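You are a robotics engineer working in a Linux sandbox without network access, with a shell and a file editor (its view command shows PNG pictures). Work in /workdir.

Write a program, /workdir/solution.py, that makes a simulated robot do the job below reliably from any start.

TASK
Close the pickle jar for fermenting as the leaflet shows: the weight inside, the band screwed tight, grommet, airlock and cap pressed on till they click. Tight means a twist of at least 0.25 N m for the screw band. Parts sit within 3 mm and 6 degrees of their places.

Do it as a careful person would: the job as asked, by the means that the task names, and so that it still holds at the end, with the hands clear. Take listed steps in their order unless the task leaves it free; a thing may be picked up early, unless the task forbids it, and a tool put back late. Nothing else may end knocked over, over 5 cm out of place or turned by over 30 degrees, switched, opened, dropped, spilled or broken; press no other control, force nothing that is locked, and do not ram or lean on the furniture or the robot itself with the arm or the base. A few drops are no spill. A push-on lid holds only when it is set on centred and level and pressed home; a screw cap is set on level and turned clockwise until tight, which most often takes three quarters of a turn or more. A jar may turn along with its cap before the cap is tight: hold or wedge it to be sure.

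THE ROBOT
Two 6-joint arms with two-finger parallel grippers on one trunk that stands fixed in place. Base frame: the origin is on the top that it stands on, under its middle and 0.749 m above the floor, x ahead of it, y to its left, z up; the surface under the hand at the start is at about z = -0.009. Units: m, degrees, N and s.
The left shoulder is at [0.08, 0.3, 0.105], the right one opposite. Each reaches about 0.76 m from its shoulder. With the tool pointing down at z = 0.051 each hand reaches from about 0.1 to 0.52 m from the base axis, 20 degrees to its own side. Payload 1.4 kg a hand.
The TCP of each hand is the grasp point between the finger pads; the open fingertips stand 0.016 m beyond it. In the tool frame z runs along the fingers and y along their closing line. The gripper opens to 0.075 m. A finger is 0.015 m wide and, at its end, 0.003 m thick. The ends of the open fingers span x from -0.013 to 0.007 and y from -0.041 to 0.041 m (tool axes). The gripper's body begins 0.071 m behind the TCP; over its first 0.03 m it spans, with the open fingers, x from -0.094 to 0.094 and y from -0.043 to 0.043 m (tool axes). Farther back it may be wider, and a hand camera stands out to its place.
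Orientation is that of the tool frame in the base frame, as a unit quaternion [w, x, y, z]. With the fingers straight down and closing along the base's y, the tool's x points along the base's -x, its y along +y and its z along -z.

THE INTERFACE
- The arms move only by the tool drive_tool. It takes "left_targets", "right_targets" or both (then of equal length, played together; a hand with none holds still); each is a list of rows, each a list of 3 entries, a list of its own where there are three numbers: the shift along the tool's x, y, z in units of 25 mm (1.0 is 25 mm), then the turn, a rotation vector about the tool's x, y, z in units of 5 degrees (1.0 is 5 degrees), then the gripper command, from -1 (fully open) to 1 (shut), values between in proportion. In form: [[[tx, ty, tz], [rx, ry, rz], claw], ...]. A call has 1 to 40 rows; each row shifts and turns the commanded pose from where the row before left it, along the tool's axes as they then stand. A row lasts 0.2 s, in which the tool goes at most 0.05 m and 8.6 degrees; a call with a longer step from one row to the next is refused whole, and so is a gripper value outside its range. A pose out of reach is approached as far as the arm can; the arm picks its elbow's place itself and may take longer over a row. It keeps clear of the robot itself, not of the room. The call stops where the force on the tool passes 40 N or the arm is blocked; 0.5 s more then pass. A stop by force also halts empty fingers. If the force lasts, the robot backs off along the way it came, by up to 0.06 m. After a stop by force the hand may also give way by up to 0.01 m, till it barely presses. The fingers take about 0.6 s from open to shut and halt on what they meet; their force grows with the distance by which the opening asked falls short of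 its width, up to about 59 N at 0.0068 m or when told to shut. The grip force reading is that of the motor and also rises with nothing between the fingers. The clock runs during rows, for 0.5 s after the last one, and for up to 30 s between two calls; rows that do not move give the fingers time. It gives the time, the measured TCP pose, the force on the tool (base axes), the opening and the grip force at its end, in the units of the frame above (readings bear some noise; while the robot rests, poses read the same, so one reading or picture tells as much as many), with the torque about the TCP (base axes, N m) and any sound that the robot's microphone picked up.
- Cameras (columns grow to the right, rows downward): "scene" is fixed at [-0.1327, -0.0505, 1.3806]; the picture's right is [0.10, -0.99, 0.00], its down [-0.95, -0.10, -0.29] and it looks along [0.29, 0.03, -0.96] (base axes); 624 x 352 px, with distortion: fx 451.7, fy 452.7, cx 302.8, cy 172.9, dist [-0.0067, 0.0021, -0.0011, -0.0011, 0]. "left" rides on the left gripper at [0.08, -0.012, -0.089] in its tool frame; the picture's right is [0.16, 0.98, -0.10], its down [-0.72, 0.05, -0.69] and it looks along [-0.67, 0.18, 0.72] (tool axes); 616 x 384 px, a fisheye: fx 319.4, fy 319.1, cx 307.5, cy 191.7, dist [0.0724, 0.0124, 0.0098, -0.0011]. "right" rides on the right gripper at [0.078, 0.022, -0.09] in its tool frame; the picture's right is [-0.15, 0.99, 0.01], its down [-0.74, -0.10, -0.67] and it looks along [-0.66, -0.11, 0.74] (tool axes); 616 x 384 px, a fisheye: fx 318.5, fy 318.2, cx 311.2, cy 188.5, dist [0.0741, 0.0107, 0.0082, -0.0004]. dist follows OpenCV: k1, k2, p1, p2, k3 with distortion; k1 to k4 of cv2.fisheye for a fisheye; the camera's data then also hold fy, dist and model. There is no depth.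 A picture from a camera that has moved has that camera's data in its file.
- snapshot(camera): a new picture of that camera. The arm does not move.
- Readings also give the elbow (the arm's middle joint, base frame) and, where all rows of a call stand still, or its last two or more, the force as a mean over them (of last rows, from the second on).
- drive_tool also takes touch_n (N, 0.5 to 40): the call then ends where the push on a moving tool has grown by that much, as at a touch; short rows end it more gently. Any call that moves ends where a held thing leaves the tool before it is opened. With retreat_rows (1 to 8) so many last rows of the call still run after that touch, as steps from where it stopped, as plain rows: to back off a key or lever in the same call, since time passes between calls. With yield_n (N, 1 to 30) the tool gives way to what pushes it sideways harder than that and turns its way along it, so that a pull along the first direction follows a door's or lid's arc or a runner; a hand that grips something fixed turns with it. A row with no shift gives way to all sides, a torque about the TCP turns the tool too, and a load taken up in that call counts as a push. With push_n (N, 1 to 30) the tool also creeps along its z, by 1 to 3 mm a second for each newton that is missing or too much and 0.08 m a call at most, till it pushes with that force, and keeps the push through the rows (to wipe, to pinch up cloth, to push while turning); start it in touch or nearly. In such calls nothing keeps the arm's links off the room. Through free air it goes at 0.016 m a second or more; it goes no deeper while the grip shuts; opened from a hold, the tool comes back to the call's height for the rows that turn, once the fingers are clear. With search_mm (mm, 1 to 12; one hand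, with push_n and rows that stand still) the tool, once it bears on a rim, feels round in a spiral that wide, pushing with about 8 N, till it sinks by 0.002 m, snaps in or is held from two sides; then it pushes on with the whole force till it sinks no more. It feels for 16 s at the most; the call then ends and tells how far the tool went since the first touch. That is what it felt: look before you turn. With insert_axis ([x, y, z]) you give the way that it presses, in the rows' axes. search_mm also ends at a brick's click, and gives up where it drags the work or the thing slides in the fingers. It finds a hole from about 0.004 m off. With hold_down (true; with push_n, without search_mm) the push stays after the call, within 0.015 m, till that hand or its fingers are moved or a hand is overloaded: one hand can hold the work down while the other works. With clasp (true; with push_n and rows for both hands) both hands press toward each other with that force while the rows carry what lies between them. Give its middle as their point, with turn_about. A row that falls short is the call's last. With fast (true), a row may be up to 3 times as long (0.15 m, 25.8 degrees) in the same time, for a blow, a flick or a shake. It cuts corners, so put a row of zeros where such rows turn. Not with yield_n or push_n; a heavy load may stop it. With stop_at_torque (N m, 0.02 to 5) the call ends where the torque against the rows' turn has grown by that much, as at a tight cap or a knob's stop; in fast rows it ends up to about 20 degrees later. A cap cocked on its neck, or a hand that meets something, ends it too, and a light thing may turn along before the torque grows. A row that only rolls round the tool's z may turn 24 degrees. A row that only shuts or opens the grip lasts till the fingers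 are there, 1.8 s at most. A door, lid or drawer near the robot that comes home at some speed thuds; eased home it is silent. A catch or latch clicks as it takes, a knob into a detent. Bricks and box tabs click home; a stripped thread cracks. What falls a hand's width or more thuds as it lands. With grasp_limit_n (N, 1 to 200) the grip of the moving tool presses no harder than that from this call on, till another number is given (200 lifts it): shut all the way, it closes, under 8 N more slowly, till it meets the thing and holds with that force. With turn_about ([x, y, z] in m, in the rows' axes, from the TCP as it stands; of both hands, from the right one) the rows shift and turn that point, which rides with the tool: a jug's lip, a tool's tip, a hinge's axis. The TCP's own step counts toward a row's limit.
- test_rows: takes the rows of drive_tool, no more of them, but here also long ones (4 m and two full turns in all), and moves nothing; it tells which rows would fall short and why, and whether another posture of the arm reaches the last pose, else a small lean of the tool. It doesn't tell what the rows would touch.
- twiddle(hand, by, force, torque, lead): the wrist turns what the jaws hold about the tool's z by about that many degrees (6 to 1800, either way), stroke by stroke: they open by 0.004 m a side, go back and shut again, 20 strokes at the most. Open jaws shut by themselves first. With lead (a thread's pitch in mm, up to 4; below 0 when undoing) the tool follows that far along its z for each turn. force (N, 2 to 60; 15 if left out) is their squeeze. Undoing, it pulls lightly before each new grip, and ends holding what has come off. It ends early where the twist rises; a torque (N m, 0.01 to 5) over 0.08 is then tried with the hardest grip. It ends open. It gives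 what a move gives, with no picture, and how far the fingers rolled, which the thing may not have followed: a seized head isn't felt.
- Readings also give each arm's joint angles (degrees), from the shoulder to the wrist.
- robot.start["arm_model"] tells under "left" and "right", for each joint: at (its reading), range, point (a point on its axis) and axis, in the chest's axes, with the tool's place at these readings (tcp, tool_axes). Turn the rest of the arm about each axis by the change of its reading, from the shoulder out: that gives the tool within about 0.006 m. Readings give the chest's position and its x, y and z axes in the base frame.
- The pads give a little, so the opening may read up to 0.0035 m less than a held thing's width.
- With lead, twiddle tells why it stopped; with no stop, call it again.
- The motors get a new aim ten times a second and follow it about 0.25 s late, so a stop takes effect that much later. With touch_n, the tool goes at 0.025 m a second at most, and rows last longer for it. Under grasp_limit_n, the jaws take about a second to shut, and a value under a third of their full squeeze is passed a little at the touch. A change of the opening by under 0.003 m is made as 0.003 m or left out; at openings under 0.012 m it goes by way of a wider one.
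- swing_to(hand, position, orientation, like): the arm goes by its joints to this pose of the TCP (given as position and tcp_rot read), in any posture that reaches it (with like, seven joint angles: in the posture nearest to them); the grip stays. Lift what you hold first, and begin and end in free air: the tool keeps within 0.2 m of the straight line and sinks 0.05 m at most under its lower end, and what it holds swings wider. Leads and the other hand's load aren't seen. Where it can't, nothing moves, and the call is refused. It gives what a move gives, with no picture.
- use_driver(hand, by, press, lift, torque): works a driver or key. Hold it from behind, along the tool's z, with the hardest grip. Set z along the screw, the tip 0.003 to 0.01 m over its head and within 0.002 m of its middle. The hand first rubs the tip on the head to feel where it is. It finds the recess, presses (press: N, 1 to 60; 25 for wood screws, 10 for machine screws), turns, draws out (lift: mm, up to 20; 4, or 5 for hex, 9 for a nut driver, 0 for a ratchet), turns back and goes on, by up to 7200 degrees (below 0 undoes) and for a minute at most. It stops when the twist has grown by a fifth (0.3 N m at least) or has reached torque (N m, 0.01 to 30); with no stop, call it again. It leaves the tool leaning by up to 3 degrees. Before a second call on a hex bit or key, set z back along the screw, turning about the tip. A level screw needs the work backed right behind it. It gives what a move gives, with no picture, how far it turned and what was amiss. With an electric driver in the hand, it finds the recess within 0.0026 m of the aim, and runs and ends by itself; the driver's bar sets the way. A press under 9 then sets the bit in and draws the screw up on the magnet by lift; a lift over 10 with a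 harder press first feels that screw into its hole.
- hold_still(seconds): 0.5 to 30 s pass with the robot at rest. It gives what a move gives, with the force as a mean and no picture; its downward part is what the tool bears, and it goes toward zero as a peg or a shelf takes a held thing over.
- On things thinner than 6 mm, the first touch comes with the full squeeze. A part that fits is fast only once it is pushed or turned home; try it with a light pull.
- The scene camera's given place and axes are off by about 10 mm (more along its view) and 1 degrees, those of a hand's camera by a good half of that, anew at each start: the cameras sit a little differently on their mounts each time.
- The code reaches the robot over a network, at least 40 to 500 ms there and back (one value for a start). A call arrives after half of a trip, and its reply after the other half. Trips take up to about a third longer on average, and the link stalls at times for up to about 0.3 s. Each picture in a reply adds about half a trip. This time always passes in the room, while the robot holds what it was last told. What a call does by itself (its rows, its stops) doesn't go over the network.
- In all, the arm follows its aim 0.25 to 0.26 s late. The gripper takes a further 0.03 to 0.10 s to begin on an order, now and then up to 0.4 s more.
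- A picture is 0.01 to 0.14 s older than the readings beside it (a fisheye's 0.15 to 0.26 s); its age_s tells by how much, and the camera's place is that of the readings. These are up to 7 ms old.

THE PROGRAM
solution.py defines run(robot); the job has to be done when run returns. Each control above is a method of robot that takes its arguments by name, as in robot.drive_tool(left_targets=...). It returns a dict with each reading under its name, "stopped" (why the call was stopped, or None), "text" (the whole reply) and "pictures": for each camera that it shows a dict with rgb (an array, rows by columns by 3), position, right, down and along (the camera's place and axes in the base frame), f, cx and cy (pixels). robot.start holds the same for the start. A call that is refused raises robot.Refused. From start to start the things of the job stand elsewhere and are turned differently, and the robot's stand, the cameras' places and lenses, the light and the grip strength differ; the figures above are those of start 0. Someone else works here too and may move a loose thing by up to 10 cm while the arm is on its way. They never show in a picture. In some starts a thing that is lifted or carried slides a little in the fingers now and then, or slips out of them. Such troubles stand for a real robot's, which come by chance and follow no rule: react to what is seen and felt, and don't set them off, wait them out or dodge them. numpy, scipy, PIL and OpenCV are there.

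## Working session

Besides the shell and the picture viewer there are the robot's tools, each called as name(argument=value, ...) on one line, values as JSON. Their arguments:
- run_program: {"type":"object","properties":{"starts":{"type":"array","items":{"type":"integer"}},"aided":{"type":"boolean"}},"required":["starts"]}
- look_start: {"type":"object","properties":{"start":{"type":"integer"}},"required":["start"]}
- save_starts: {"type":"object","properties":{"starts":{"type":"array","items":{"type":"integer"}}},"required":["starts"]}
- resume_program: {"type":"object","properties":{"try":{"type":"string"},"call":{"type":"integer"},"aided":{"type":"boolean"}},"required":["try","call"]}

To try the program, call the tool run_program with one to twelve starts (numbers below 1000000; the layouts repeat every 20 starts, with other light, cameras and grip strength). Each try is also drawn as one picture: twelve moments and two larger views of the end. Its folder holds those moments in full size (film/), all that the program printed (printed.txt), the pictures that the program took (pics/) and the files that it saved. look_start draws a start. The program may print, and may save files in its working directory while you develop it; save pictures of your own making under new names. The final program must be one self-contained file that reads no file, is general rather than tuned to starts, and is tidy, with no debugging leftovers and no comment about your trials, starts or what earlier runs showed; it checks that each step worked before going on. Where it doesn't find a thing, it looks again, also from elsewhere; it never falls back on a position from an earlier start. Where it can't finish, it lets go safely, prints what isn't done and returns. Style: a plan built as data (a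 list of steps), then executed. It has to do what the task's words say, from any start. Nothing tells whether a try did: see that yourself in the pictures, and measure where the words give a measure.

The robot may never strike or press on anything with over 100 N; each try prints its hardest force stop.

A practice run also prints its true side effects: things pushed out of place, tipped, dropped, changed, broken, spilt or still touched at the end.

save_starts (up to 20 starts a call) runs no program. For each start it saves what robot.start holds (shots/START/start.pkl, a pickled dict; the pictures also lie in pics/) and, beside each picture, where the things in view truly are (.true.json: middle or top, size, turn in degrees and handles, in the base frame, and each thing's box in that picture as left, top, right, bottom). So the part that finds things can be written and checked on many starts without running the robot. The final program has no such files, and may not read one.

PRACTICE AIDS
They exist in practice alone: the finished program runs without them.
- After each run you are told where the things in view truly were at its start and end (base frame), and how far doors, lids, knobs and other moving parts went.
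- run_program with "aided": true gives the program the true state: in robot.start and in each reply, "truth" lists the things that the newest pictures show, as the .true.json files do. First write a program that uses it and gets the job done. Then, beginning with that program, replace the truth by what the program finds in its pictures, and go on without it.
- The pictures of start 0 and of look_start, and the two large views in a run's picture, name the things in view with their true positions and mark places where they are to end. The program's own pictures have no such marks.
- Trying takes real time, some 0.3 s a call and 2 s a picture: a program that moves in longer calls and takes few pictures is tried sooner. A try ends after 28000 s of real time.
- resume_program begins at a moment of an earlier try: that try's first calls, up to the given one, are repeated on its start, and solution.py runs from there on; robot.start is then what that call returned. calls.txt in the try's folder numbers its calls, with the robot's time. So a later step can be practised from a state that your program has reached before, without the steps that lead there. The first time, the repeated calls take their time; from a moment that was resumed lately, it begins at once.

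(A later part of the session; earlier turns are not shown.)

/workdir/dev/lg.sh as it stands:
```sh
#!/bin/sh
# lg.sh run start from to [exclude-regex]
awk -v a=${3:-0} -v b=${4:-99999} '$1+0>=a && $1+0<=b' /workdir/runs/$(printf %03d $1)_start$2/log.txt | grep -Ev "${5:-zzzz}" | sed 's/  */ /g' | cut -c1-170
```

run_program(starts=[227,224,212,213,214,215,216,217,218,219,244,201], aided=true)

```text
start 227: the program ran to its end; ended at 1187 s after 588 calls; force stops 0; side effects: none; picture: runs/031_start227/film.png
truly, at the start (base frame, m): pickle jar middle [0.394, 0.193, 0.069], turned -67.0 degrees; glass weight middle [0.137, 0.14, 0.013], turned -36.0 degrees; sealing ring middle [0.318, 0.394, -0.004], turned -134.0 degrees; vented lid middle [0.154, 0.321, 0.012], turned -82.0 degrees; airlock float middle [0.234, -0.104, 0.022], turned -50.0 degrees; screw band middle [0.185, 0.247, 0.017], turned 24.0 degrees; grommet middle [0.321, 0.165, 0.014], turned -147.0 degrees; airlock middle [0.346, 0.004, 0.041], turned -87.0 degrees; airlock cap middle [0.372, -0.123, 0.008], turned -7.0 degrees; pickling board middle [0.289, 0.121, 0.008], turned -87.0 degrees; pickling leaflet middle [0.562, -0.097, 0.125], turned -86.0 degrees; cruet stand middle [0.326, -0.713, 0.007], turned -87.0 degrees
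truly, at the end (base frame, m): pickle jar middle [0.233, 0.004, 0.069], turned -121.0 degrees; glass weight middle [0.234, 0.003, 0.117], turned -167.0 degrees; vented lid middle [0.233, 0.004, 0.133], turned -109.0 degrees; screw band middle [0.233, 0.004, 0.13], turned 91.0 degrees; grommet middle [0.233, 0.004, 0.138], turned -178.0 degrees; airlock middle [0.233, 0.004, 0.162], turned 177.0 degrees; airlock cap middle [0.233, 0.004, 0.188], turned 111.0 degrees; vinegar cruet middle [0.207, -0.66, 0.064], turned -87.0 degrees; cruet stand middle [0.326, -0.713, 0.007], turned -87.0 degrees; pickling board middle [0.289, 0.121, 0.008], turned -87.0 degrees
170 Setback: there is no way to grip the vented lid.
189 Setback: there is no way to grip the vented lid.
535 Setback: there is no way to grip the airlock cap.
588 The jar is closed.

start 224: the program ran to its end; ended at 1023 s after 568 calls; force stops 1, the hardest at 84 N; side effects: none; picture: runs/031_start224/film.png
truly, at the start (base frame, m): pickle jar middle [0.153, 0.052, 0.07], turned -140.0 degrees; glass weight middle [0.459, 0.18, 0.005], turned -53.0 degrees; sealing ring middle [0.359, 0.238, -0.003], turned 159.0 degrees; vented lid middle [0.348, -0.089, 0.013], turned -60.0 degrees; airlock float middle [-0.017, -0.112, 0.004], turned 151.0 degrees; screw band middle [0.449, 0.04, 0.018], turned -13.0 degrees; grommet middle [0.266, 0.194, 0.015], turned -57.0 degrees; airlock middle [0.227, -0.15, 0.042], turned -116.0 degrees; airlock cap middle [0.293, -0.198, 0.014], turned -96.0 degrees; pickling leaflet middle [0.358, -0.344, 0.126], turned -126.0 degrees; pickling board middle [0.258, -0.023, 0.009], turned -126.0 degrees
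truly, at the end (base frame, m): pickle jar middle [0.251, 0.019, 0.07], turned -144.0 degrees; glass weight middle [0.251, 0.017, 0.118], turned -111.0 degrees; vented lid middle [0.251, 0.018, 0.134], turned -65.0 degrees; screw band middle [0.251, 0.019, 0.131], turned 123.0 degrees; grommet middle [0.251, 0.018, 0.139], turned -76.0 degrees; airlock middle [0.251, 0.018, 0.163], turned -93.0 degrees; airlock cap middle [0.251, 0.018, 0.189], turned -8.0 degrees; pickling leaflet middle [0.358, -0.344, 0.126], turned -126.0 degrees
414 Setback: there is no way to grip the airlock float.
568 The jar is closed.

start 212: the program ran to its end; ended at 915 s after 522 calls; force stops 0; side effects: none; picture: runs/031_start212/film.png
truly, at the start (base frame, m): pickle jar middle [0.293, -0.085, 0.074], turned -32.0 degrees; glass weight middle [0.44, 0.006, 0.024], turned -130.0 degrees; sealing ring middle [0.221, 0.157, 0.016], turned 90.0 degrees; vented lid middle [0.31, 0.215, 0.002], turned -58.0 degrees; airlock float middle [0.453, -0.086, 0.027], turned 7.0 degrees; screw band middle [0.406, 0.213, 0.016], turned -8.0 degrees; grommet middle [0.203, 0.074, 0.019], turned 35.0 degrees; airlock middle [0.396, -0.169, 0.046], turned -86.0 degrees; airlock cap middle [0.455, -0.13, 0.018], turned 138.0 degrees; pickling leaflet middle [0.614, -0.2, 0.13], turned -87.0 degrees; pickling board middle [0.338, -0.053, 0.013], turned -86.0 degrees
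truly, at the end (base frame, m): pickle jar middle [0.277, -0.004, 0.074], turned -25.0 degrees; glass weight middle [0.276, -0.005, 0.122], turned -157.0 degrees; vented lid middle [0.277, -0.004, 0.138], turned -42.0 degrees; screw band middle [0.277, -0.004, 0.135], turned 109.0 degrees; grommet middle [0.277, -0.004, 0.143], turned 35.0 degrees; airlock middle [0.277, -0.004, 0.167], turned -56.0 degrees; airlock cap middle [0.277, -0.004, 0.193], turned 170.0 degrees; vinegar cruet middle [0.247, -0.795, 0.069], turned -87.0 degrees
522 The jar is closed.

start 213: the program ran to its end; ended at 1536 s after 903 calls; force stops 0; side effects: none; picture: runs/031_start213/film.png
truly, at the start (base frame, m): pickle jar middle [0.285, 0.157, 0.069], turned -104.0 degrees; glass weight middle [0.2, 0.036, 0.019], turned -171.0 degrees; sealing ring middle [0.368, 0.146, 0.011], turned -179.0 degrees; vented lid middle [0.147, 0.208, 0.012], turned -129.0 degrees; airlock float middle [0.2, -0.115, 0.007], turned 45.0 degrees; screw band middle [0.314, 0.378, 0.017], turned 154.0 degrees; grommet middle [0.38, 0.284, 0.014], turned 178.0 degrees; airlock middle [0.333, 0.045, 0.041], turned -90.0 degrees; airlock cap middle [0.391, -0.01, 0.013], turned 144.0 degrees; pickling board middle [0.282, 0.165, 0.008], turned -90.0 degrees; pickling leaflet middle [0.565, -0.044, 0.125], turned -88.0 degrees; vinegar cruet middle [0.208, -0.631, 0.064], turned -87.0 degrees; cruet stand middle [0.326, -0.684, 0.007], turned -87.0 degrees
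truly, at the end (base frame, m): pickle jar middle [0.3, -0.128, 0.054], turned -139.0 degrees; glass weight middle [0.3, -0.13, 0.102], turned 157.0 degrees; vented lid middle [0.3, -0.129, 0.117], turned 57.0 degrees; airlock float middle [0.3, -0.129, 0.156], turned 82.0 degrees; screw band middle [0.3, -0.128, 0.115], turned -130.0 degrees; grommet middle [0.3, -0.129, 0.123], turned 116.0 degrees; airlock middle [0.3, -0.129, 0.147], turned -104.0 degrees; airlock cap middle [0.3, -0.129, 0.173], turned 152.0 degrees; vinegar cruet middle [0.208, -0.631, 0.064], turned -87.0 degrees; cruet stand middle [0.326, -0.684, 0.007], turned -87.0 degrees; pickling board middle [0.282, 0.165, 0.008], turned -90.0 degrees
231 Setback: the sealing ring does not sit in its place.
301 Setback: the sealing ring slipped out of the fingers.
903 The jar is closed.

start 214: the program ran to its end; ended at 977 s after 532 calls; force stops 0; side effects: none; picture: runs/031_start214/film.png
truly, at the start (base frame, m): pickle jar middle [0.28, 0.072, 0.069], turned 22.0 degrees; glass weight middle [0.278, -0.092, 0.019], turned -42.0 degrees; sealing ring middle [0.432, 0.167, 0.011], turned 12.0 degrees; vented lid middle [0.414, 0.084, 0.012], turned -59.0 degrees; airlock float middle [0.266, -0.21, 0.022], turned -90.0 degrees; screw band middle [0.199, 0.041, 0.017], turned -172.0 degrees; grommet middle [0.164, -0.115, 0.014], turned 41.0 degrees; airlock middle [0.348, -0.124, 0.041], turned -174.0 degrees; airlock cap middle [0.419, -0.194, 0.013], turned -157.0 degrees; pickling leaflet middle [0.59, -0.221, 0.125], turned -87.0 degrees; pickling board middle [0.302, -0.002, 0.008], turned -92.0 degrees
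truly, at the end (base frame, m): pickle jar middle [0.311, 0.039, 0.069], turned 7.0 degrees; glass weight middle [0.312, 0.038, 0.117], turned -35.0 degrees; vented lid middle [0.311, 0.038, 0.133], turned -180.0 degrees; screw band middle [0.311, 0.039, 0.13], turned 100.0 degrees; grommet middle [0.311, 0.038, 0.138], turned 76.0 degrees; airlock middle [0.311, 0.038, 0.162], turned -149.0 degrees; airlock cap middle [0.311, 0.038, 0.188], turned -118.0 degrees
532 The jar is closed.

start 215: the program ran to its end; ended at 1101 s after 528 calls; force stops 0; side effects: none; picture: runs/031_start215/film.png
truly, at the start (base frame, m): pickle jar middle [0.268, -0.153, 0.07], turned 24.0 degrees; glass weight middle [0.268, 0.187, 0.019], turned 37.0 degrees; sealing ring middle [0.409, 0.017, 0.012], turned -36.0 degrees; vented lid middle [0.383, 0.253, -0.003], turned -25.0 degrees; airlock float middle [0.21, -0.032, 0.023], turned -149.0 degrees; screw band middle [0.422, 0.099, 0.018], turned 69.0 degrees; grommet middle [0.359, -0.094, 0.015], turned 12.0 degrees; airlock middle [0.366, -0.18, 0.041], turned -98.0 degrees; airlock cap middle [0.3, -0.313, -0.001], turned -1.0 degrees; pickling leaflet middle [0.584, -0.229, 0.126], turned -95.0 degrees; pickling board middle [0.334, -0.054, 0.009], turned -98.0 degrees
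truly, at the end (base frame, m): pickle jar middle [0.26, 0.028, 0.07], turned 38.0 degrees; glass weight middle [0.26, 0.026, 0.117], turned 1.0 degrees; vented lid middle [0.261, 0.027, 0.133], turned -76.0 degrees; airlock float middle [0.26, 0.026, 0.172], turned -152.0 degrees; screw band middle [0.26, 0.028, 0.131], turned -146.0 degrees; grommet middle [0.261, 0.027, 0.139], turned 40.0 degrees; airlock middle [0.261, 0.027, 0.163], turned -63.0 degrees; airlock cap middle [0.261, 0.027, 0.189], turned 154.0 degrees; vinegar cruet middle [0.097, -0.749, 0.065], turned -64.0 degrees; rack upright middle [0.401, 0.766, 0.065], turned -98.0 degrees; end cap middle [0.327, 0.776, 0.004], turned -98.0 degrees
528 The jar is closed.

start 216: the program ran to its end; ended at 1012 s after 609 calls; force stops 0; side effects: none; picture: runs/031_start216/film.png
truly, at the start (base frame, m): pickle jar middle [0.388, 0.034, 0.07], turned -152.0 degrees; glass weight middle [0.218, -0.044, 0.019], turned -93.0 degrees; sealing ring middle [0.19, 0.22, 0.012], turned -41.0 degrees; vented lid middle [0.4, 0.151, 0.012], turned 84.0 degrees; airlock float middle [0.278, 0.106, 0.023], turned 92.0 degrees; screw band middle [0.305, 0.305, 0.014], turned -94.0 degrees; grommet middle [0.259, -0.177, 0.015], turned -66.0 degrees; airlock middle [0.408, -0.055, 0.041], turned -79.0 degrees; airlock cap middle [0.431, -0.222, -0.001], turned -17.0 degrees; pickling board middle [0.336, 0.053, 0.009], turned -79.0 degrees; pickling leaflet middle [0.639, -0.077, 0.126], turned -79.0 degrees
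truly, at the end (base frame, m): pickle jar middle [0.299, 0.006, 0.07], turned 176.0 degrees; glass weight middle [0.299, 0.007, 0.117], turned -105.0 degrees; vented lid middle [0.3, 0.007, 0.133], turned 34.0 degrees; screw band middle [0.299, 0.006, 0.131], turned -6.0 degrees; grommet middle [0.3, 0.007, 0.139], turned -43.0 degrees; airlock middle [0.3, 0.007, 0.162], turned -143.0 degrees; airlock cap middle [0.3, 0.007, 0.189], turned 18.0 degrees; vinegar cruet middle [0.373, -0.756, 0.065], turned -43.0 degrees; rack upright middle [0.192, 0.84, 0.065], turned -79.0 degrees
246 Setback: there is no room to turn the band.
257 Setback: the screw band slipped out of the fingers.
609 The jar is closed.

start 217: the program ran to its end; ended at 895 s after 528 calls; force stops 0; side effects: none; picture: runs/031_start217/film.png
truly, at the start (base frame, m): pickle jar middle [0.286, -0.033, 0.07], turned -138.0 degrees; glass weight middle [0.325, -0.15, 0.019], turned -6.0 degrees; sealing ring middle [0.235, 0.223, 0.006], turned 113.0 degrees; vented lid middle [0.233, 0.106, 0.012], turned -142.0 degrees; airlock float middle [0.399, -0.058, 0.023], turned 128.0 degrees; screw band middle [0.325, 0.169, 0.018], turned 74.0 degrees; grommet middle [0.438, -0.081, 0.015], turned 3.0 degrees; airlock middle [0.402, -0.155, 0.041], turned -91.0 degrees; airlock cap middle [0.409, -0.261, 0.014], turned -115.0 degrees; pickling leaflet middle [0.617, -0.291, 0.125], turned -92.0 degrees; pickling board middle [0.354, -0.033, 0.009], turned -91.0 degrees
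truly, at the end (base frame, m): pickle jar middle [0.285, -0.001, 0.07], turned -145.0 degrees; glass weight middle [0.285, -0.002, 0.117], turned 10.0 degrees; vented lid middle [0.285, -0.001, 0.133], turned -179.0 degrees; screw band middle [0.285, -0.001, 0.131], turned -144.0 degrees; grommet middle [0.284, -0.001, 0.139], turned 39.0 degrees; airlock middle [0.284, -0.001, 0.162], turned -61.0 degrees; airlock cap middle [0.284, -0.001, 0.189], turned -77.0 degrees; rack upright middle [0.316, 0.768, 0.065], turned -91.0 degrees; end cap middle [0.241, 0.77, 0.004], turned -91.0 degrees; rack upright middle [0.38, 0.766, 0.065], turned -91.0 degrees; vinegar cruet middle [0.167, -0.822, 0.065], turned -90.0 degrees; rack upright middle [0.318, 0.828, 0.065], turned -91.0 degrees
471 Setback: the fingers did not close on the airlock cap.
528 The jar is closed.

start 218: the program ran to its end; ended at 790 s after 360 calls; force stops 0; side effects: pickle jar is still touched; picture: runs/031_start218/film.png
truly, at the start (base frame, m): pickle jar middle [0.446, 0.125, 0.075], turned -87.0 degrees; glass weight middle [0.275, 0.292, 0.024], turned -139.0 degrees; sealing ring middle [0.281, 0.023, 0.017], turned 162.0 degrees; vented lid middle [0.385, 0.015, 0.017], turned 160.0 degrees; airlock float middle [0.439, 0.05, 0.028], turned 122.0 degrees; screw band middle [0.363, 0.288, 0.023], turned 97.0 degrees; grommet middle [0.272, 0.09, 0.02], turned -118.0 degrees; airlock middle [0.384, -0.061, 0.046], turned -93.0 degrees; airlock cap middle [0.356, -0.172, 0.019], turned -7.0 degrees; pickling leaflet middle [0.588, -0.209, 0.131], turned -96.0 degrees; pickling board middle [0.34, 0.061, 0.014], turned -93.0 degrees
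truly, at the end (base frame, m): pickle jar middle [0.148, -0.235, 0.039], turned 19.0 degrees; glass weight middle [0.133, -0.19, 0.036], turned -162.0 degrees; sealing ring middle [0.289, -0.087, 0.023], turned -101.0 degrees; vented lid middle [0.273, -0.071, 0.017], turned -99.0 degrees; airlock float middle [0.44, 0.059, 0.028], turned 122.0 degrees; screw band middle [0.243, -0.039, 0.028], turned 26.0 degrees; grommet middle [0.272, 0.098, 0.02], turned -117.0 degrees; airlock middle [0.385, -0.053, 0.046], turned -93.0 degrees; airlock cap middle [0.363, -0.139, 0.019], turned -12.0 degrees; vinegar cruet middle [0.122, -0.735, 0.07], turned -97.0 degrees; cruet stand middle [0.229, -0.809, 0.013], turned -97.0 degrees
236 Setback: there is no room to turn the band.
254 Setback: the jar is not where it was.
272 Setback: the jar is nowhere to be seen.
287 Setback: the jar is nowhere to be seen.
302 Setback: the jar is nowhere to be seen.
317 Setback: the jar is nowhere to be seen.
332 Setback: the jar is nowhere to be seen.
347 Setback: the jar is nowhere to be seen.
360 Not done: screw the band tight; press the grommet into the lid; press the airlock into the grommet; put the float into the airlock; press the cap on the airlock

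start 219: the program ran to its end; ended at 986 s after 518 calls; force stops 0; side effects: none; picture: runs/031_start219/film.png
truly, at the start (base frame, m): pickle jar middle [0.193, -0.049, 0.077], turned 5.0 degrees; glass weight middle [0.463, 0.271, 0.026], turned 99.0 degrees; sealing ring middle [0.373, 0.367, 0.004], turned 166.0 degrees; vented lid middle [0.248, 0.291, 0.019], turned 44.0 degrees; airlock float middle [0.18, 0.069, 0.03], turned -148.0 degrees; screw band middle [0.388, 0.037, 0.025], turned -134.0 degrees; grommet middle [0.375, 0.251, 0.022], turned 138.0 degrees; airlock middle [0.334, -0.029, 0.048], turned -103.0 degrees; airlock cap middle [0.274, -0.167, 0.006], turned 168.0 degrees; pickling leaflet middle [0.528, -0.141, 0.132], turned -102.0 degrees; pickling board middle [0.313, 0.1, 0.016], turned -103.0 degrees
truly, at the end (base frame, m): pickle jar middle [0.225, -0.001, 0.077], turned 1.0 degrees; glass weight middle [0.226, -0.002, 0.124], turned 41.0 degrees; vented lid middle [0.225, -0.002, 0.14], turned -46.0 degrees; screw band middle [0.225, -0.001, 0.138], turned 20.0 degrees; grommet middle [0.225, -0.002, 0.146], turned 98.0 degrees; airlock middle [0.225, -0.002, 0.169], turned 10.0 degrees; airlock cap middle [0.225, -0.002, 0.196], turned 154.0 degrees; cruet stand middle [0.11, -0.71, 0.015], turned -103.0 degrees; vinegar cruet middle [0.0, -0.683, 0.072], turned -137.0 degrees; cruet leaflet middle [0.358, -0.805, 0.132], turned -103.0 degrees; pickling board middle [0.313, 0.1, 0.016], turned -103.0 degrees
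518 The jar is closed.

start 244: the program ran to its end; ended at 967 s after 536 calls; force stops 0; side effects: none; picture: runs/031_start244/film.png
truly, at the start (base frame, m): pickle jar middle [0.153, 0.052, 0.07], turned -140.0 degrees; glass weight middle [0.459, 0.18, 0.005], turned -53.0 degrees; sealing ring middle [0.359, 0.238, -0.003], turned 159.0 degrees; vented lid middle [0.348, -0.089, 0.013], turned -60.0 degrees; airlock float middle [-0.017, -0.112, 0.004], turned 151.0 degrees; screw band middle [0.449, 0.04, 0.018], turned -13.0 degrees; grommet middle [0.266, 0.194, 0.015], turned -57.0 degrees; airlock middle [0.227, -0.15, 0.042], turned -116.0 degrees; airlock cap middle [0.293, -0.198, 0.014], turned -96.0 degrees; pickling leaflet middle [0.358, -0.344, 0.126], turned -126.0 degrees; pickling board middle [0.258, -0.023, 0.009], turned -126.0 degrees
truly, at the end (base frame, m): pickle jar middle [0.244, 0.019, 0.07], turned -132.0 degrees; glass weight middle [0.244, 0.016, 0.118], turned -96.0 degrees; vented lid middle [0.244, 0.018, 0.134], turned -14.0 degrees; screw band middle [0.244, 0.019, 0.131], turned 134.0 degrees; grommet middle [0.244, 0.018, 0.139], turned -82.0 degrees; airlock middle [0.244, 0.018, 0.163], turned -101.0 degrees; airlock cap middle [0.244, 0.018, 0.189], turned -20.0 degrees; pickling leaflet middle [0.358, -0.344, 0.126], turned -126.0 degrees
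536 The jar is closed.

start 201: the program ran to its end; ended at 1104 s after 528 calls; force stops 0; side effects: none; picture: runs/031_start201/film.png
truly, at the start (base frame, m): pickle jar middle [0.296, 0.099, 0.07], turned 83.0 degrees; glass weight middle [0.449, 0.319, 0.02], turned -75.0 degrees; sealing ring middle [0.273, 0.254, 0.012], turned 104.0 degrees; vented lid middle [0.386, 0.144, 0.013], turned -142.0 degrees; airlock float middle [0.245, -0.146, 0.008], turned 49.0 degrees; screw band middle [0.251, 0.348, 0.018], turned -170.0 degrees; grommet middle [0.183, -0.078, 0.015], turned 115.0 degrees; airlock middle [0.373, 0.004, 0.042], turned -93.0 degrees; airlock cap middle [0.36, -0.094, 0.014], turned 46.0 degrees; pickling board middle [0.328, 0.127, 0.009], turned -93.0 degrees; pickling leaflet middle [0.584, -0.095, 0.126], turned -93.0 degrees
truly, at the end (base frame, m): pickle jar middle [0.248, 0.044, 0.07], turned 57.0 degrees; glass weight middle [0.249, 0.042, 0.118], turned -138.0 degrees; vented lid middle [0.248, 0.044, 0.134], turned 176.0 degrees; screw band middle [0.248, 0.044, 0.131], turned -81.0 degrees; grommet middle [0.248, 0.044, 0.139], turned 130.0 degrees; airlock middle [0.248, 0.044, 0.163], turned -54.0 degrees; airlock cap middle [0.248, 0.044, 0.19], turned 77.0 degrees; vinegar cruet middle [0.124, -0.688, 0.065], turned -131.0 degrees; cruet stand middle [0.268, -0.736, 0.008], turned -141.0 degrees
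528 The jar is closed.
```

```bash
cd /workdir/dev && ./lg.sh 31 218 212 256 'blend|lower \(' | cut -c1-210; echo; grep "force on the tool" ../runs/031_start224/log.txt | cut -c1-200
```

```text
 212 ! drive_tool {'head pan, tilt': [21.6, 52.2]}
 212 l n21 (244 -78 192) e(-0.7 1.1 0.6) F(0 -1 1) Mz0.04 w60.4 me(-0.7 1.2 43.7) t1.3 T(-1 3 44) t7 y31/-131
 213 sight check_hold ['l'] r31 s0.55 d(0.4 -0.3 1.0) ax(-2.9 5.9) sd(0.5 0.8 1.2)
 213 hold screw band (0.8 0.1 -1.5) ax(-12.3 0.1)
 213 sight sight_seat ['l'] r27 s0.46 d(0.2 -1.5 -1.8) ax(-0.3 -0.1) sd(0.6 1.0 1.6)
 213 SEAT screw band own mid(-0.8 2.8 46.3) t6.6 T(-1 3 44) t7 y31/-131
 214 ! drive_tool {'head pan, tilt': [21.6, 52.2]}
 214 l n3 (244 -80 180) e(-0.6 1.0 0.9) F(-0 1 -0) Mz-0.01 w60.4 me(-0.9 1.5 32.9) t4.2 T(0 1 33) t5 y31/-131
 214 watch right False q(-44 114 -78 -1 -1 0) d0.34
 215 ! drive_tool {'head pan, tilt': [21.6, 52.2]}
 215 l n3 (244 -79 172) e(-1.3 1.4 -1.1) F(3 -6 3) Mz-0.01 w60.4 me(-1.7 2.1 24.8) t3.6 T(-1 2 24) t4 y31/-131
 216 ! drive_tool {'head pan, tilt': [21.6, 52.2]}
 216 l n3 (246 -80 174) e(-0.6 1.6 -0.0) F(0 -1 0) Mz-0.01 w60.4 me(0.2 1.0 26.9) t4.2 T(0 1 26) t4 y31/-131
 217 ! drive_tool {'head pan, tilt': [21.6, 52.2]}
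 217 l n3 (245 -81 173) e(-1.1 1.2 -0.4) F(1 -3 2) Mz-0.04 w60.4 me(-0.7 0.3 25.8) t4.0 T(0 1 25) t4 y31/-131
 218 sight check_hold ['l'] r31 s0.52 d(0.4 -0.2 -0.5) ax(-1.9 3.8) sd(0.5 0.8 1.2)
 218 hold screw band (0.8 0.3 -1.3) ax(-12.0 0.1)
 218 sight sight_seat ['l'] r27 s0.50 d(-2.6 3.0 5.0) ax(-0.0 -0.0) sd(0.7 1.2 1.7)
 218 SEAT screw band own mid(2.1 -2.7 20.6) t4.3 T(0 1 25) t4 y31/-131
 219 ! drive_tool {'head pan, tilt': [21.6, 52.2]}
 219 l n3 (245 -81 174) e(0.4 0.0 0.1) F(-1 2 -2) Mz0.04 w60.4 me(0.8 -0.9 26.3) t4.5 T(0 1 26) t4 y30/-131
 220 ! drive_tool {'head pan, tilt': [21.6, 52.2]}
 220 l n3 (243 -80 174) e(0.1 0.2 -0.1) F(-1 2 -1) Mz0.00 w60.4 me(-0.4 0.4 25.9) t4.1 T(-1 2 26) t4 y30/-131
 221 sight check_hold ['l'] r31 s0.54 d(-0.1 -0.2 0.1) ax(-1.9 3.6) sd(0.5 0.8 1.2)
 221 hold screw band (0.7 0.1 -1.4) ax(-12.1 0.1)
 221 sight sight_seat ['l'] r27 s0.44 d(0.4 -1.8 -2.5) ax(-0.1 0.1) sd(0.8 1.2 1.9)
 221 SEAT screw band own mid(-0.9 2.1 28.6) t4.1 T(-1 2 26) t4 y30/-131
 221 PRESENTED screw band l p16 me(-0.4 0.6 25.5) T(-1 2 26) t4 y30/-131
 222 ! drive_tool {'head pan, tilt': [21.6, 52.2]}
 222 l n3 (244 -80 169) e(0.3 0.5 -0.3) F(-3 6 -4) Mz0.03 w60.4 me(-0.2 0.6 20.7) t3.1 T(-1 2 21) t3 y30/-131
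 223 ! drive_tool {'head pan, tilt': [21.6, 52.2]}
 223 l n3 (243 -79 166) e(-0.4 1.4 -0.7) F(1 -2 1) Mz-0.01 w60.4 me(-0.9 1.7 17.8) t2.7 T(-1 3 18) t3 y30/-131
 224 ! drive_tool {'head pan, tilt': [21.6, 52.2]}
 224 l n3 (244 -82 165) e(0.1 0.5 0.5) F(-3 5 -3) Mz-0.01 w60.4 me(0.4 -0.8 17.0) t2.0 T(0 0 17) t2 y30/-131
 225 ! drive_tool {'head pan, tilt': [21.6, 52.2]}
 225 l n3 (244 -81 162) e(-0.2 0.6 -0.9) F(3 -5 3) Mz0.00 w60.4 me(0.1 -0.3 13.6) t1.6 T(-1 1 13) t2 y30/-131
 226 ! drive_tool {'head pan, tilt': [21.6, 52.2]}
 226 l n3 (244 -81 160) e(-0.4 0.2 -1.2) F(3 -6 3) Mz0.00 w60.4 me(-0.3 -0.3 11.3) t1.8 T(-1 1 11) t2 y30/-131
 227 ! drive_tool {'head pan, tilt': [21.6, 52.2]}
 227 l n3 (244 -81 159) e(-0.6 0.7 -0.1) F(-1 2 -1) Mz0.00 w60.4 me(-0.1 -0.1 10.3) t0.8 T(-1 1 10) t1 y30/-131
 228 ! drive_tool {'head pan, tilt': [21.6, 52.2]}
 228 l n3 (244 -82 158) e(-0.9 0.7 1.0) F(1 -2 2) Mz0.01 w60.4 me(-0.1 -0.6 9.4) t0.8 T(0 0 10) t1 y30/-131
 229 ! drive_tool {'head pan, tilt': [21.6, 52.2]}
 229 l n3 (245 -83 155) e(0.2 -0.4 0.3) F(3 -5 4) Mz0.02 w60.4 me(1.2 -1.4 6.7) t0.8 T(0 0 7) t0 y30/-131
 230 ! drive_tool {'head pan, tilt': [21.6, 52.2]}
 230 l n3 (245 -83 155) e(0.5 -1.6 1.8) F(-1 2 1) Mz0.01 w60.4 me(0.7 -1.8 6.3) t0.6 T(0 0 7) t0 y30/-131
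 231 ! drive_tool {'head pan, tilt': [21.6, 52.2]}
 231 l n3 (245 -83 154) e(0.3 -1.3 3.4) F(-1 4 2) Mz0.03 w60.4 me(0.7 -2.0 5.9) t0.6 T(0 0 7) t0 y30/-131
 231 LOWERED -1.1 T(0 0 7) t0 y30/-131
 232 sight check_hold ['l'] r31 s0.54 d(-0.1 -0.1 0.3) ax(-0.0 -0.1) sd(0.5 0.8 1.3)
 232 hold screw band (0.6 -0.0 -1.1) ax(-12.7 0.1)
 232 twist
 233 ! drive_tool {'head pan, tilt': [21.6, 52.2]}
 233 l n3 (245 -83 155) e(0.3 -0.7 1.5) F(3 -5 7) Mz0.01 w60.4 me(0.7 -2.0 6.6) t0.2 T(0 0 7) t0 y30/-131
 234 ! drive_tool {'head pan, tilt': [21.6, 52.2]}
 234 l n9 (245 -84 155) e(-2.9 4.6 1.8) F(3 -5 7) Mz0.09 w60.4 me(0.3 -2.5 6.8) t0.4 T(0 0 7) t0 y11/-132
 235 ! drive_tool {'head pan, tilt': [21.6, 52.2]}
 235 l n2 (245 -83 155) e(-2.7 4.9 2.0) F(1 -0 0) Mz-0.01 w74.5 T(0 0 7) t0 y11/-132
 236 sight regrip_band ['l'] r31 s0.55 d(0.5 0.3 0.2) ax(0.0 -0.5) sd(0.2 0.9 1.2)
 236 PRINT Setback: there is no room to turn the band.
 236 recover
 237 ! drive_tool {'head pan, tilt': [21.6, 52.2]}
 237 l n6 (245 -83 188) e(-0.7 1.0 -1.5) F(1 -2 1) Mz-0.05 w74.5 T(0 0 7) t0 y11/-132
 237 present
 237 take
 237 grip left cost 3.6 q(-63 65 -53 9 1 -2) pitch 22
 237 grip right cost 1.5 q(50 88 -80 5 -1 3) pitch 10
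 238 ! drive_tool {'head pan, tilt': [21.6, 52.2]}
 238 l n35 (212 464 275) e(0.6 1.6 -0.3) F(1 1 2) Mz0.01 w74.5 T(0 0 7) t0 y11/-132
 239 ! drive_tool {'head pan, tilt': [21.6, 52.2]}
 239 r n22 (239 -92 200) e(0.7 0.1 -0.2) F(-2 -2 -2) Mz0.00 w74.9 T(0 0 7) t0 y11/-132
 240 note screw band True s0.66 (248 -83 140) t0.4 T(0 0 7) t0 y11/-132
 240 grip right cost 2.2 q(50 87 -79 5 -1 2) pitch 10
 241 ! drive_tool {'head pan, tilt': [21.6, 52.2]}
 241 r n6 (246 -86 164) e(0.0 -0.7 0.1) F(-0 0 2) Mz0.00 w74.9 T(0 0 7) t0 y11/-132
 242 ! drive_tool {'head pan, tilt': [21.6, 52.2]}
 242 r n5 (247 -86 155) e(-0.5 -1.3 -0.5) F(0 2 1) Mz-0.03 w74.9 T(0 0 7) t0 y11/-132
 243 ! drive_tool {'head pan, tilt': [21.6, 52.2]}
 243 r n3 (247 -86 155) e(-0.5 -1.3 -0.5) F(0 1 1) Mz0.00 w74.9 T(0 0 7) t0 y11/-132
 244 ! drive_tool {'head pan, tilt': [21.6, 52.2]}
 244 r n3 (246 -85 155) e(-1.3 -1.9 -1.0) F(-2 -2 -2) Mz-0.02 w74.9 T(0 0 7) t0 y11/-132
 245 ! drive_tool {'head pan, tilt': [21.6, 52.2]}
 245 r n3 (248 -84 156) e(-0.4 -0.8 -0.5) F(-2 -3 -2) Mz0.00 w74.9 T(0 0 7) t0 y11/-132
 246 ! drive_tool {'head pan, tilt': [21.6, 52.2]}
 246 r n3 (248 -84 156) e(0.6 -0.6 -0.2) F(0 1 1) Mz-0.02 w74.9 T(0 0 7) t0 y11/-132
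 247 ! drive_tool {'head pan, tilt': [21.6, 52.2]}
 247 r n3 (247 -85 155) e(-0.3 -1.1 -1.3) F(2 3 2) Mz-0.02 w74.9 T(0 0 7) t0 y11/-132
 248 ! drive_tool {'head pan, tilt': [21.6, 52.2]}
 248 r n2 (247 -85 155) e(-0.1 -0.8 -1.1) F(0 1 0) Mz-0.02 w61.2 T(0 0 7) t0 y11/-132
 249 ! drive_tool {'head pan, tilt': [21.6, 52.2]}
 249 r n2 (247 -84 155) e(0.0 -0.6 -1.1) F(-1 -1 1) Mz0.03 w60.4 T(0 0 7) t0 y11/-132
 250 ! drive_tool {'head pan, tilt': [21.6, 52.2]}
 250 r n5 (247 -84 166) e(0.1 -0.7 -3.7) F(-3 -3 -11) Mz0.00 w60.4 me(3.7 -0.5 17.4) t0.4 T(0 0 7) t0 y11/-132
 251 ! drive_tool {'head pan, tilt': [21.6, 52.2]}
 251 r n4 (248 -84 182) e(0.5 -0.7 -3.8) F(-3 -3 -11) Mz-0.01 w60.4 me(4.0 -0.5 33.3) t0.4 T(0 0 7) t0 y11/-132
 252 sight check_hold ['r'] r31 s0.53 d(-0.1 -0.3 0.8) ax(0.3 0.4) sd(0.6 0.4 1.3)
 252 hold screw band (-0.1 -0.2 -0.7) ax(-9.8 0.2)
 253 ! drive_tool {'head pan, tilt': [21.6, 52.2]}
 253 r n3 (245 -85 187) e(1.7 -0.7 -4.6) F(2 2 -7) Mz-0.01 w60.4 me(1.6 -0.8 38.5) t0.3 T(0 0 7) t0 y15/-128
 254 sight check_hold ['r'] r31 s0.54 d(-0.1 -0.0 0.5) ax(0.3 0.2) sd(0.6 0.5 1.2)
 254 hold screw band (-0.1 -0.2 -1.0) ax(-9.9 0.1)
 254 sight sight_seat ['r'] r27 s0.22 d(-14.1 -15.7 7.1) ax(0.0 -0.0) sd(0.7 0.5 1.6)
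 254 PRINT Setback: the jar is not where it was.
 254 recover
 254 present
 254 find

 183   ! drive_tool {'stopped': 'stopped in row 3 (right hand): the force on the tool passed its limit at 84 N (the readings are from after the stop); the commanded pose is now the measured one'}
```

View /workdir/runs/031_start218/film.png

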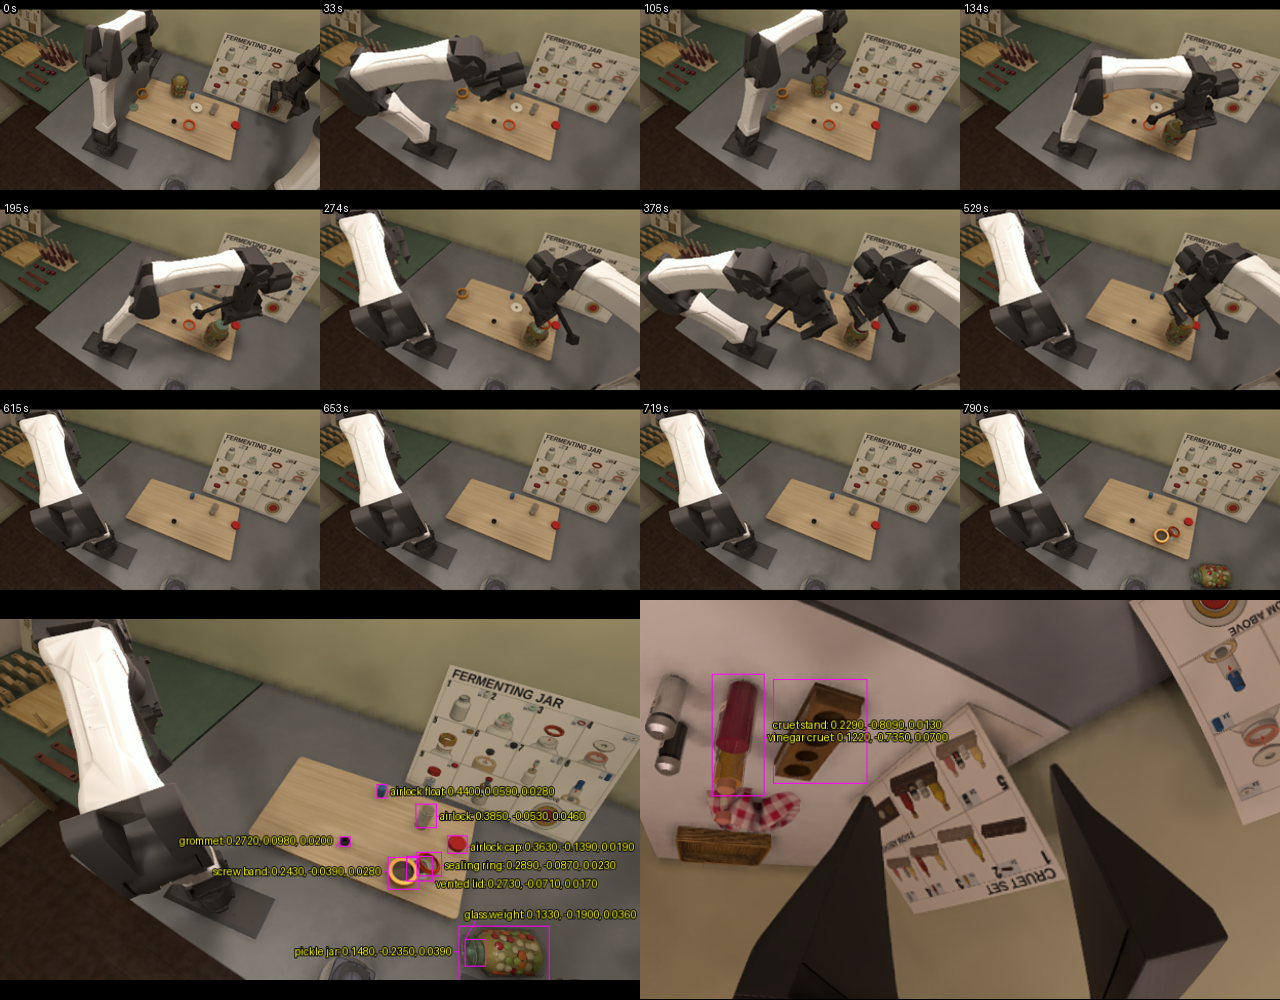

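```bash
cd /workdir/dev; ./lg.sh 31 224 166 192 'blend|lower \(|head pan' | cut -c1-210; echo; ./lg.sh 31 216 238 282 'blend|lower \(|head pan|sight' | cut -c1-180
```

```text
 166 r n4 (238 23 170) e(-0.6 -1.3 -0.2) F(2 3 2) Mz0.07 w51.9 me(-0.6 -1.3 19.8) t0.2 T(1 -2 20) t0
 167 l n20 (168 183 224) e(-1.5 0.0 1.0) F(0 0 2) Mz0.06 w74.6 T(1 -2 20) t0
 167 watch left True q(-25 132 -98 -0 -32 36) d0.31
 168 r n3 (238 23 163) e(-0.8 -1.1 -1.0) F(3 5 2) Mz0.00 w51.9 me(-0.9 -1.2 13.0) t0.3 T(1 -2 13) t1
 169 r n3 (239 25 166) e(-0.4 -0.2 0.4) F(-2 -4 -3) Mz0.03 w51.9 me(0.4 0.8 15.2) t0.4 T(2 0 16) t0
 170 r n3 (239 25 165) e(-0.3 0.3 0.6) F(-0 -0 1) Mz0.01 w51.9 me(0.2 0.7 14.4) t0.2 T(2 0 15) t0
 171 sight check_hold ['r'] r27 s0.60 d(0.3 0.3 -0.4) ax(-0.2 -0.2) sd(0.7 0.9 1.4)
 171 hold vented lid (-0.1 0.2 0.3) ax(-9.6 -0.1)
 171 sight sight_seat ['r'] r27 s0.52 d(-0.8 -0.2 -1.1) ax(0.0 0.0) sd(0.7 0.9 1.6)
 171 SEAT vented lid own mid(1.0 1.0 15.5) t0.2 T(2 0 15) t0
 172 sight sight_gap ['l'] r27 s0.45 d(0.7 -5.8 1.5) ax(0.0 0.0) sd(1.4 3.0 1.5)
 172 sight sight_gap ['l'] r27 s0.49 d(-0.5 1.6 1.2) ax(-0.2 -0.6) sd(1.7 3.4 1.5)
 172 SEAT vented lid side mid(-0.3 2.4 15.6) t0.2 T(2 0 15) t0
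 172 PRESENTED vented lid r p10 me(0.8 0.7 15.1) T(2 0 15) t0
 173 r n3 (238 24 157) e(-1.3 -1.0 -1.4) F(3 4 2) Mz0.06 w51.9 me(-0.9 -0.8 7.4) t0.5 T(1 -2 7) t1
 174 r n3 (238 25 159) e(-1.2 -0.4 -1.4) F(0 -1 -1) Mz0.00 w51.9 me(-0.1 0.4 8.7) t0.1 T(1 0 8) t0
 175 r n3 (238 24 159) e(-1.3 -0.8 -1.5) F(3 5 2) Mz-0.02 w51.9 me(-0.1 -0.3 8.8) t0.0 T(1 -1 8) t0
 176 r n3 (238 24 157) e(-1.2 -1.0 -1.3) F(3 4 2) Mz0.00 w51.9 me(0.0 -0.5 6.8) t0.0 T(1 -1 7) t0
 177 r n3 (239 24 155) e(-0.9 -0.9 -1.3) F(3 4 2) Mz0.00 w51.9 me(0.2 -0.0 4.8) t0.0 T(1 0 5) t0
 178 r n3 (239 24 153) e(-0.7 -1.1 -1.2) F(3 4 2) Mz-0.03 w51.9 me(0.3 -0.3 2.9) t0.2 T(1 -1 3) t0
 179 r n3 (239 24 151) e(-0.4 -1.2 -1.2) F(3 5 3) Mz-0.01 w51.9 me(0.4 -0.2 1.0) t0.0 T(1 -1 1) t0
 180 r n3 (239 24 150) e(-0.5 -1.5 0.2) F(3 4 5) Mz0.01 w51.9 me(0.2 -0.2 0.4) t0.2 T(1 -1 1) t0
 181 r n3 (238 24 150) e(-0.9 -1.5 1.9) F(3 4 7) Mz0.01 w51.9 me(-0.2 -0.0 0.1) t0.2 T(1 -1 1) t0
 181 LOWERED -0.9 T(1 -1 1) t0
 182 sight check_hold ['r'] r27 s0.62 d(0.1 0.2 -0.7) ax(-0.3 -0.1) sd(0.7 0.9 1.4)
 182 hold vented lid (-0.2 0.3 -0.1) ax(-9.6 -0.0)
 182 let_go
 183 ! drive_tool {'stopped': 'stopped in row 3 (right hand): the force on the tool passed its limit at 84 N (the readings are from after the stop); the commanded pose is
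 183 r n3 (235 21 153) e(0.0 0.0 0.0) F(2 -3 9) Mz-0.01 w52.8 me(-3.7 -3.8 2.9) t0.5 T(-1 1 5) t4
 184 r n3 (237 22 151) e(-1.5 -2.3 -1.5) F(-3 -6 -2) Mz0.03 w52.8 me(-2.0 -2.6 0.4) t1.1 T(1 2 3) t3
 185 r n2 (240 27 149) e(1.3 2.8 -3.3) F(2 2 1) Mz0.02 w62.9 T(1 2 1) t0
 186 r n5 (240 30 165) e(1.8 5.5 -1.6) F(-1 -1 -1) Mz0.04 w62.9 T(1 2 1) t0
 187 r n5 (239 24 192) e(2.9 4.5 -3.9) F(0 -1 -2) Mz-0.01 w62.9 T(1 2 1) t0
 187 inspect
 189 r n4 (224 8 197) e(0.3 0.4 -1.2) F(2 3 2) Mz0.01 w74.8 T(1 2 1) t0
 189 watch right True q(62 79 -61 2 -1 -1) d0.19
 190 sight views_of_top ['r'] r27 s0.53 d(-0.7 0.2 1.4) ax(0.3 -0.1) sd(0.9 1.1 1.6)
 190 sight inspect ['r'] r27 s0.57 d(0.0 0.7 -0.2) ax(0.6 0.6) sd(0.9 1.1 1.6)
 190 like 0.44
 191 l n3 (168 183 226) e(-1.0 0.5 -0.2) F(-0 -1 -2) Mz-0.01 w74.6 T(1 2 1) t0
 191 watch left True q(-25 132 -98 -1 -32 36) d0.31
 192 sight views_of_top ['l'] r27 s0.48 d(5.7 -11.4 -1.7) ax(-0.1 0.2) sd(1.4 2.9 1.5)
 192 sight inspect ['l'] r27 s0.53 d(-1.0 2.0 0.8) ax(0.1 0.5) sd(1.5 3.2 1.6)
 192 like 0.75
 192 INSPECT vented lid True me(-0.1 0.2 -0.0) t0.7 T(1 2 1) t0
 192 === screw the band tight t=352.6
 192 present
 192 take
 192 grip left cost 2.7 q(-34 48 -53 21 -2 -1) pitch 14
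 192 grip right cost 4.6 q(42 46 -51 30 -1 2) pitch 24

 238 l n3 (308 -0 152) e(-2.3 0.6 1.6) F(0 -1 1) Mz-0.02 w60.2 me(0.6 -0.3 11.9) t2.5 T(1 -1 13) t3 y-159/-163
 239 l n3 (308 0 149) e(-3.0 1.5 0.6) F(-1 1 -0) Mz0.04 w60.2 me(-0.1 0.2 8.9) t1.7 T(0 0 10) t2 y-160/-163
 240 l n3 (308 -0 147) e(-3.0 1.0 0.3) F(-2 2 -2) Mz-0.02 w60.2 me(0.0 -0.4 6.6) t1.5 T(0 1 7) t0 y-160/-163
 241 l n3 (308 -0 147) e(-2.7 1.1 1.8) F(3 -5 8) Mz0.01 w60.2 me(0.4 -0.2 6.3) t1.7 T(0 0 7) t0 y-160/-163
 241 LOWERED -0.7 T(0 0 7) t0 y-160/-163
 242 hold screw band (1.6 0.2 -0.9) ax(-7.8 0.4)
 243 r n19 (227 -469 285) e(0.3 -0.0 1.5) F(-0 0 -1) Mz0.00 w75.0 T(0 0 7) t0 y-160/-164
 243 twist
 244 l n9 (314 -3 147) e(-2.8 6.2 1.5) F(4 -2 7) Mz0.06 w60.2 me(6.7 -2.8 6.9) t1.0 T(0 -2 8) t1 y-179/-177 JT1
 245 l n2 (316 -7 147) e(-0.7 2.1 0.5) F(2 -2 3) Mz0.03 w75.0 T(0 0 7) t0 y-179/-177
 246 PRINT Setback: there is no room to turn the band.
 246 recover
 247 l n5 (318 -9 180) e(-1.1 -0.8 -1.1) F(2 -2 1) Mz-0.02 w75.0 T(0 0 7) t0 y-179/-177
 247 present
 247 take
 247 grip left cost 2.4 q(-50 65 -54 -0 0 -3) pitch 14
 247 grip right cost 2.7 q(49 68 -58 2 -2 2) pitch 16
 248 l n7 (304 6 190) e(-0.9 -1.5 -1.7) F(2 -3 2) Mz0.01 w75.0 T(0 0 7) t0 y-179/-177
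 249 note screw band True s0.55 (318 1 133) t0.4 T(0 0 7) t0 y-179/-177
 249 grip left cost 3.1 q(-49 65 -54 -0 -0 -2) pitch 14
 250 l n6 (313 5 156) e(-1.9 0.3 0.7) F(-1 1 1) Mz0.03 w75.0 T(0 0 7) t0 y-179/-177
 251 l n3 (314 5 155) e(-2.0 0.5 0.4) F(-0 -1 0) Mz0.05 w75.0 T(0 0 7) t0 y-179/-177
 252 l n5 (315 4 147) e(-2.5 0.5 -0.1) F(1 -1 2) Mz0.03 w75.0 T(0 0 7) t0 y-179/-177
 253 l n3 (315 4 147) e(-2.5 0.5 -0.1) F(1 -1 2) Mz0.02 w75.0 T(0 0 7) t0 y-179/-177
 254 l n3 (316 3 147) e(-2.2 0.2 -0.3) F(-3 3 -2) Mz0.02 w75.0 T(0 0 7) t0 y-179/-177
 255 l n2 (316 3 147) e(-2.0 -0.3 -0.5) F(-3 3 -1) Mz0.00 w61.4 T(0 0 7) t0 y-179/-177
 256 l n2 (316 3 147) e(-2.1 -0.3 -0.4) F(-4 4 0) Mz0.01 w60.6 T(0 0 7) t0 y-179/-177
 257 ! drive_tool {'stopped': 'stopped in row 5 (left hand): the held thing left the tool; the commanded pose is now the measured one'}
 257 PRINT Setback: the screw band slipped out of the fingers.
 257 recover
 258 l n5 (317 2 195) e(-0.8 0.5 -1.0) F(-0 -0 0) Mz0.02 w0.0 T(0 0 7) t0 y-176/-177
 258 present
 258 take
 258 grip left cost 2.7 q(-50 66 -56 -0 -7 26) pitch 14
 258 grip right cost 2.7 q(50 68 -60 3 0 -4) pitch 16
 260 l n29 (223 470 277) e(-1.2 -0.3 -0.1) F(0 1 3) Mz-0.03 w0.0 T(0 0 7) t0 y-176/-177
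 261 r n27 (298 -12 189) e(-0.3 -0.3 0.5) F(-3 -3 -3) Mz0.01 w75.0 T(0 0 7) t0 y-176/-177
 262 note screw band True s0.61 (317 4 133) t0.4 T(0 0 7) t0 y-176/-177
 262 grip right cost 3.4 q(49 65 -55 0 1 -5) pitch 16
 263 r n6 (315 -1 158) e(0.3 -1.1 2.6) F(-1 -0 1) Mz-0.03 w75.0 T(0 0 7) t0 y-176/-177
 264 r n3 (314 -1 156) e(-0.0 -1.6 2.3) F(-0 1 2) Mz-0.02 w75.0 T(0 0 7) t0 y-176/-177
 265 r n4 (316 1 148) e(0.2 -1.2 2.7) F(-0 0 2) Mz-0.04 w75.0 T(0 0 7) t0 y-176/-177
 266 r n3 (316 1 148) e(0.2 -1.2 2.7) F(-0 -0 1) Mz0.01 w75.0 T(0 0 7) t0 y-176/-177
 267 r n2 (315 2 147) e(-0.3 -0.5 1.4) F(-3 -3 0) Mz0.01 w61.2 T(0 0 7) t0 y-176/-177
 268 r n2 (315 2 147) e(0.0 -0.7 1.3) F(-3 -4 -0) Mz-0.01 w60.4 T(0 0 7) t0 y-177/-177
 269 r n5 (313 0 154) e(-2.1 -2.3 -4.4) F(-3 -3 -10) Mz0.01 w60.4 me(7.0 2.5 14.0) t1.5 T(1 1 8) t1 y-177/-177 JT1
 270 r n4 (313 0 172) e(-2.7 -2.6 -2.5) F(-4 -5 -11) Mz0.03 w60.4 me(6.5 2.3 31.9) t1.3 T(1 1 8) t1 y-177/-177 JT1
 271 hold screw band (-0.3 -0.5 -0.8) ax(-15.7 -0.0)
 272 r n3 (303 -3 178) e(-2.4 -0.7 -4.6) F(3 4 -5) Mz0.01 w60.4 me(-2.7 -0.8 37.8) t1.4 T(1 1 8) t1 y-178/-178 JT1
 273 hold screw band (-0.2 -0.4 -1.0) ax(-15.6 0.0)
 273 SEAT screw band own mid(-12.4 -10.1 53.3) t1.3 T(1 1 8) t1 y-178/-178 JT1
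 274 r n4 (311 5 168) e(-4.0 -2.4 -3.0) F(-4 -4 -11) Mz-0.01 w60.4 me(-4.3 -2.7 28.5) t1.4 T(1 2 8) t1 y-178/-178 JT1
 275 l n19 (191 128 227) e(-1.9 0.9 0.9) F(1 -0 2) Mz-0.07 w75.0 T(1 1 8) t1 y-178/-178 JT1
 275 watch left True q(-57 126 -99 12 7 -7) d0.31
 276 r n3 (313 6 161) e(-2.2 -1.8 -4.2) F(2 4 -5) Mz0.00 w60.4 me(-2.4 -2.0 21.3) t1.4 T(0 2 8) t1 y-179/-179 JT1
 277 r n3 (314 6 165) e(-2.7 -2.2 -3.9) F(0 0 -9) Mz0.00 w60.4 me(-1.0 -0.9 25.4) t0.3 T(0 1 8) t1 y-179/-179 JT1
 278 r n3 (315 7 166) e(-2.3 -1.9 -3.7) F(-1 -0 -8) Mz-0.02 w60.4 me(0.2 0.1 26.1) t0.2 T(-1 0 8) t1 y-179/-179 JT1
 279 hold screw band (-0.0 -0.6 -1.1) ax(-15.6 -0.0)
 279 SEAT screw band own mid(1.9 1.5 22.9) t0.2 T(-1 0 8) t1 y-179/-179 JT1
 280 SEAT screw band side none t0.2 T(-1 0 8) t1 y-179/-179 JT1
 280 PRESENTED screw band r p16 me(0.9 0.8 25.1) T(-1 0 8) t1 y-179/-179 JT1
 281 r n3 (314 6 160) e(-2.9 -2.6 -5.0) F(4 6 -5) Mz0.01 w60.4 me(-0.4 -0.5 19.7) t0.4 T(0 1 7) t1 y-179/-179 JT1
 282 r n3 (314 6 162) e(-3.2 -2.7 -4.8) F(2 3 -7) Mz0.02 w60.4 me(-0.4 -0.3 20.9) t0.2 T(0 0 7) t1 y-179/-179 JT1
```

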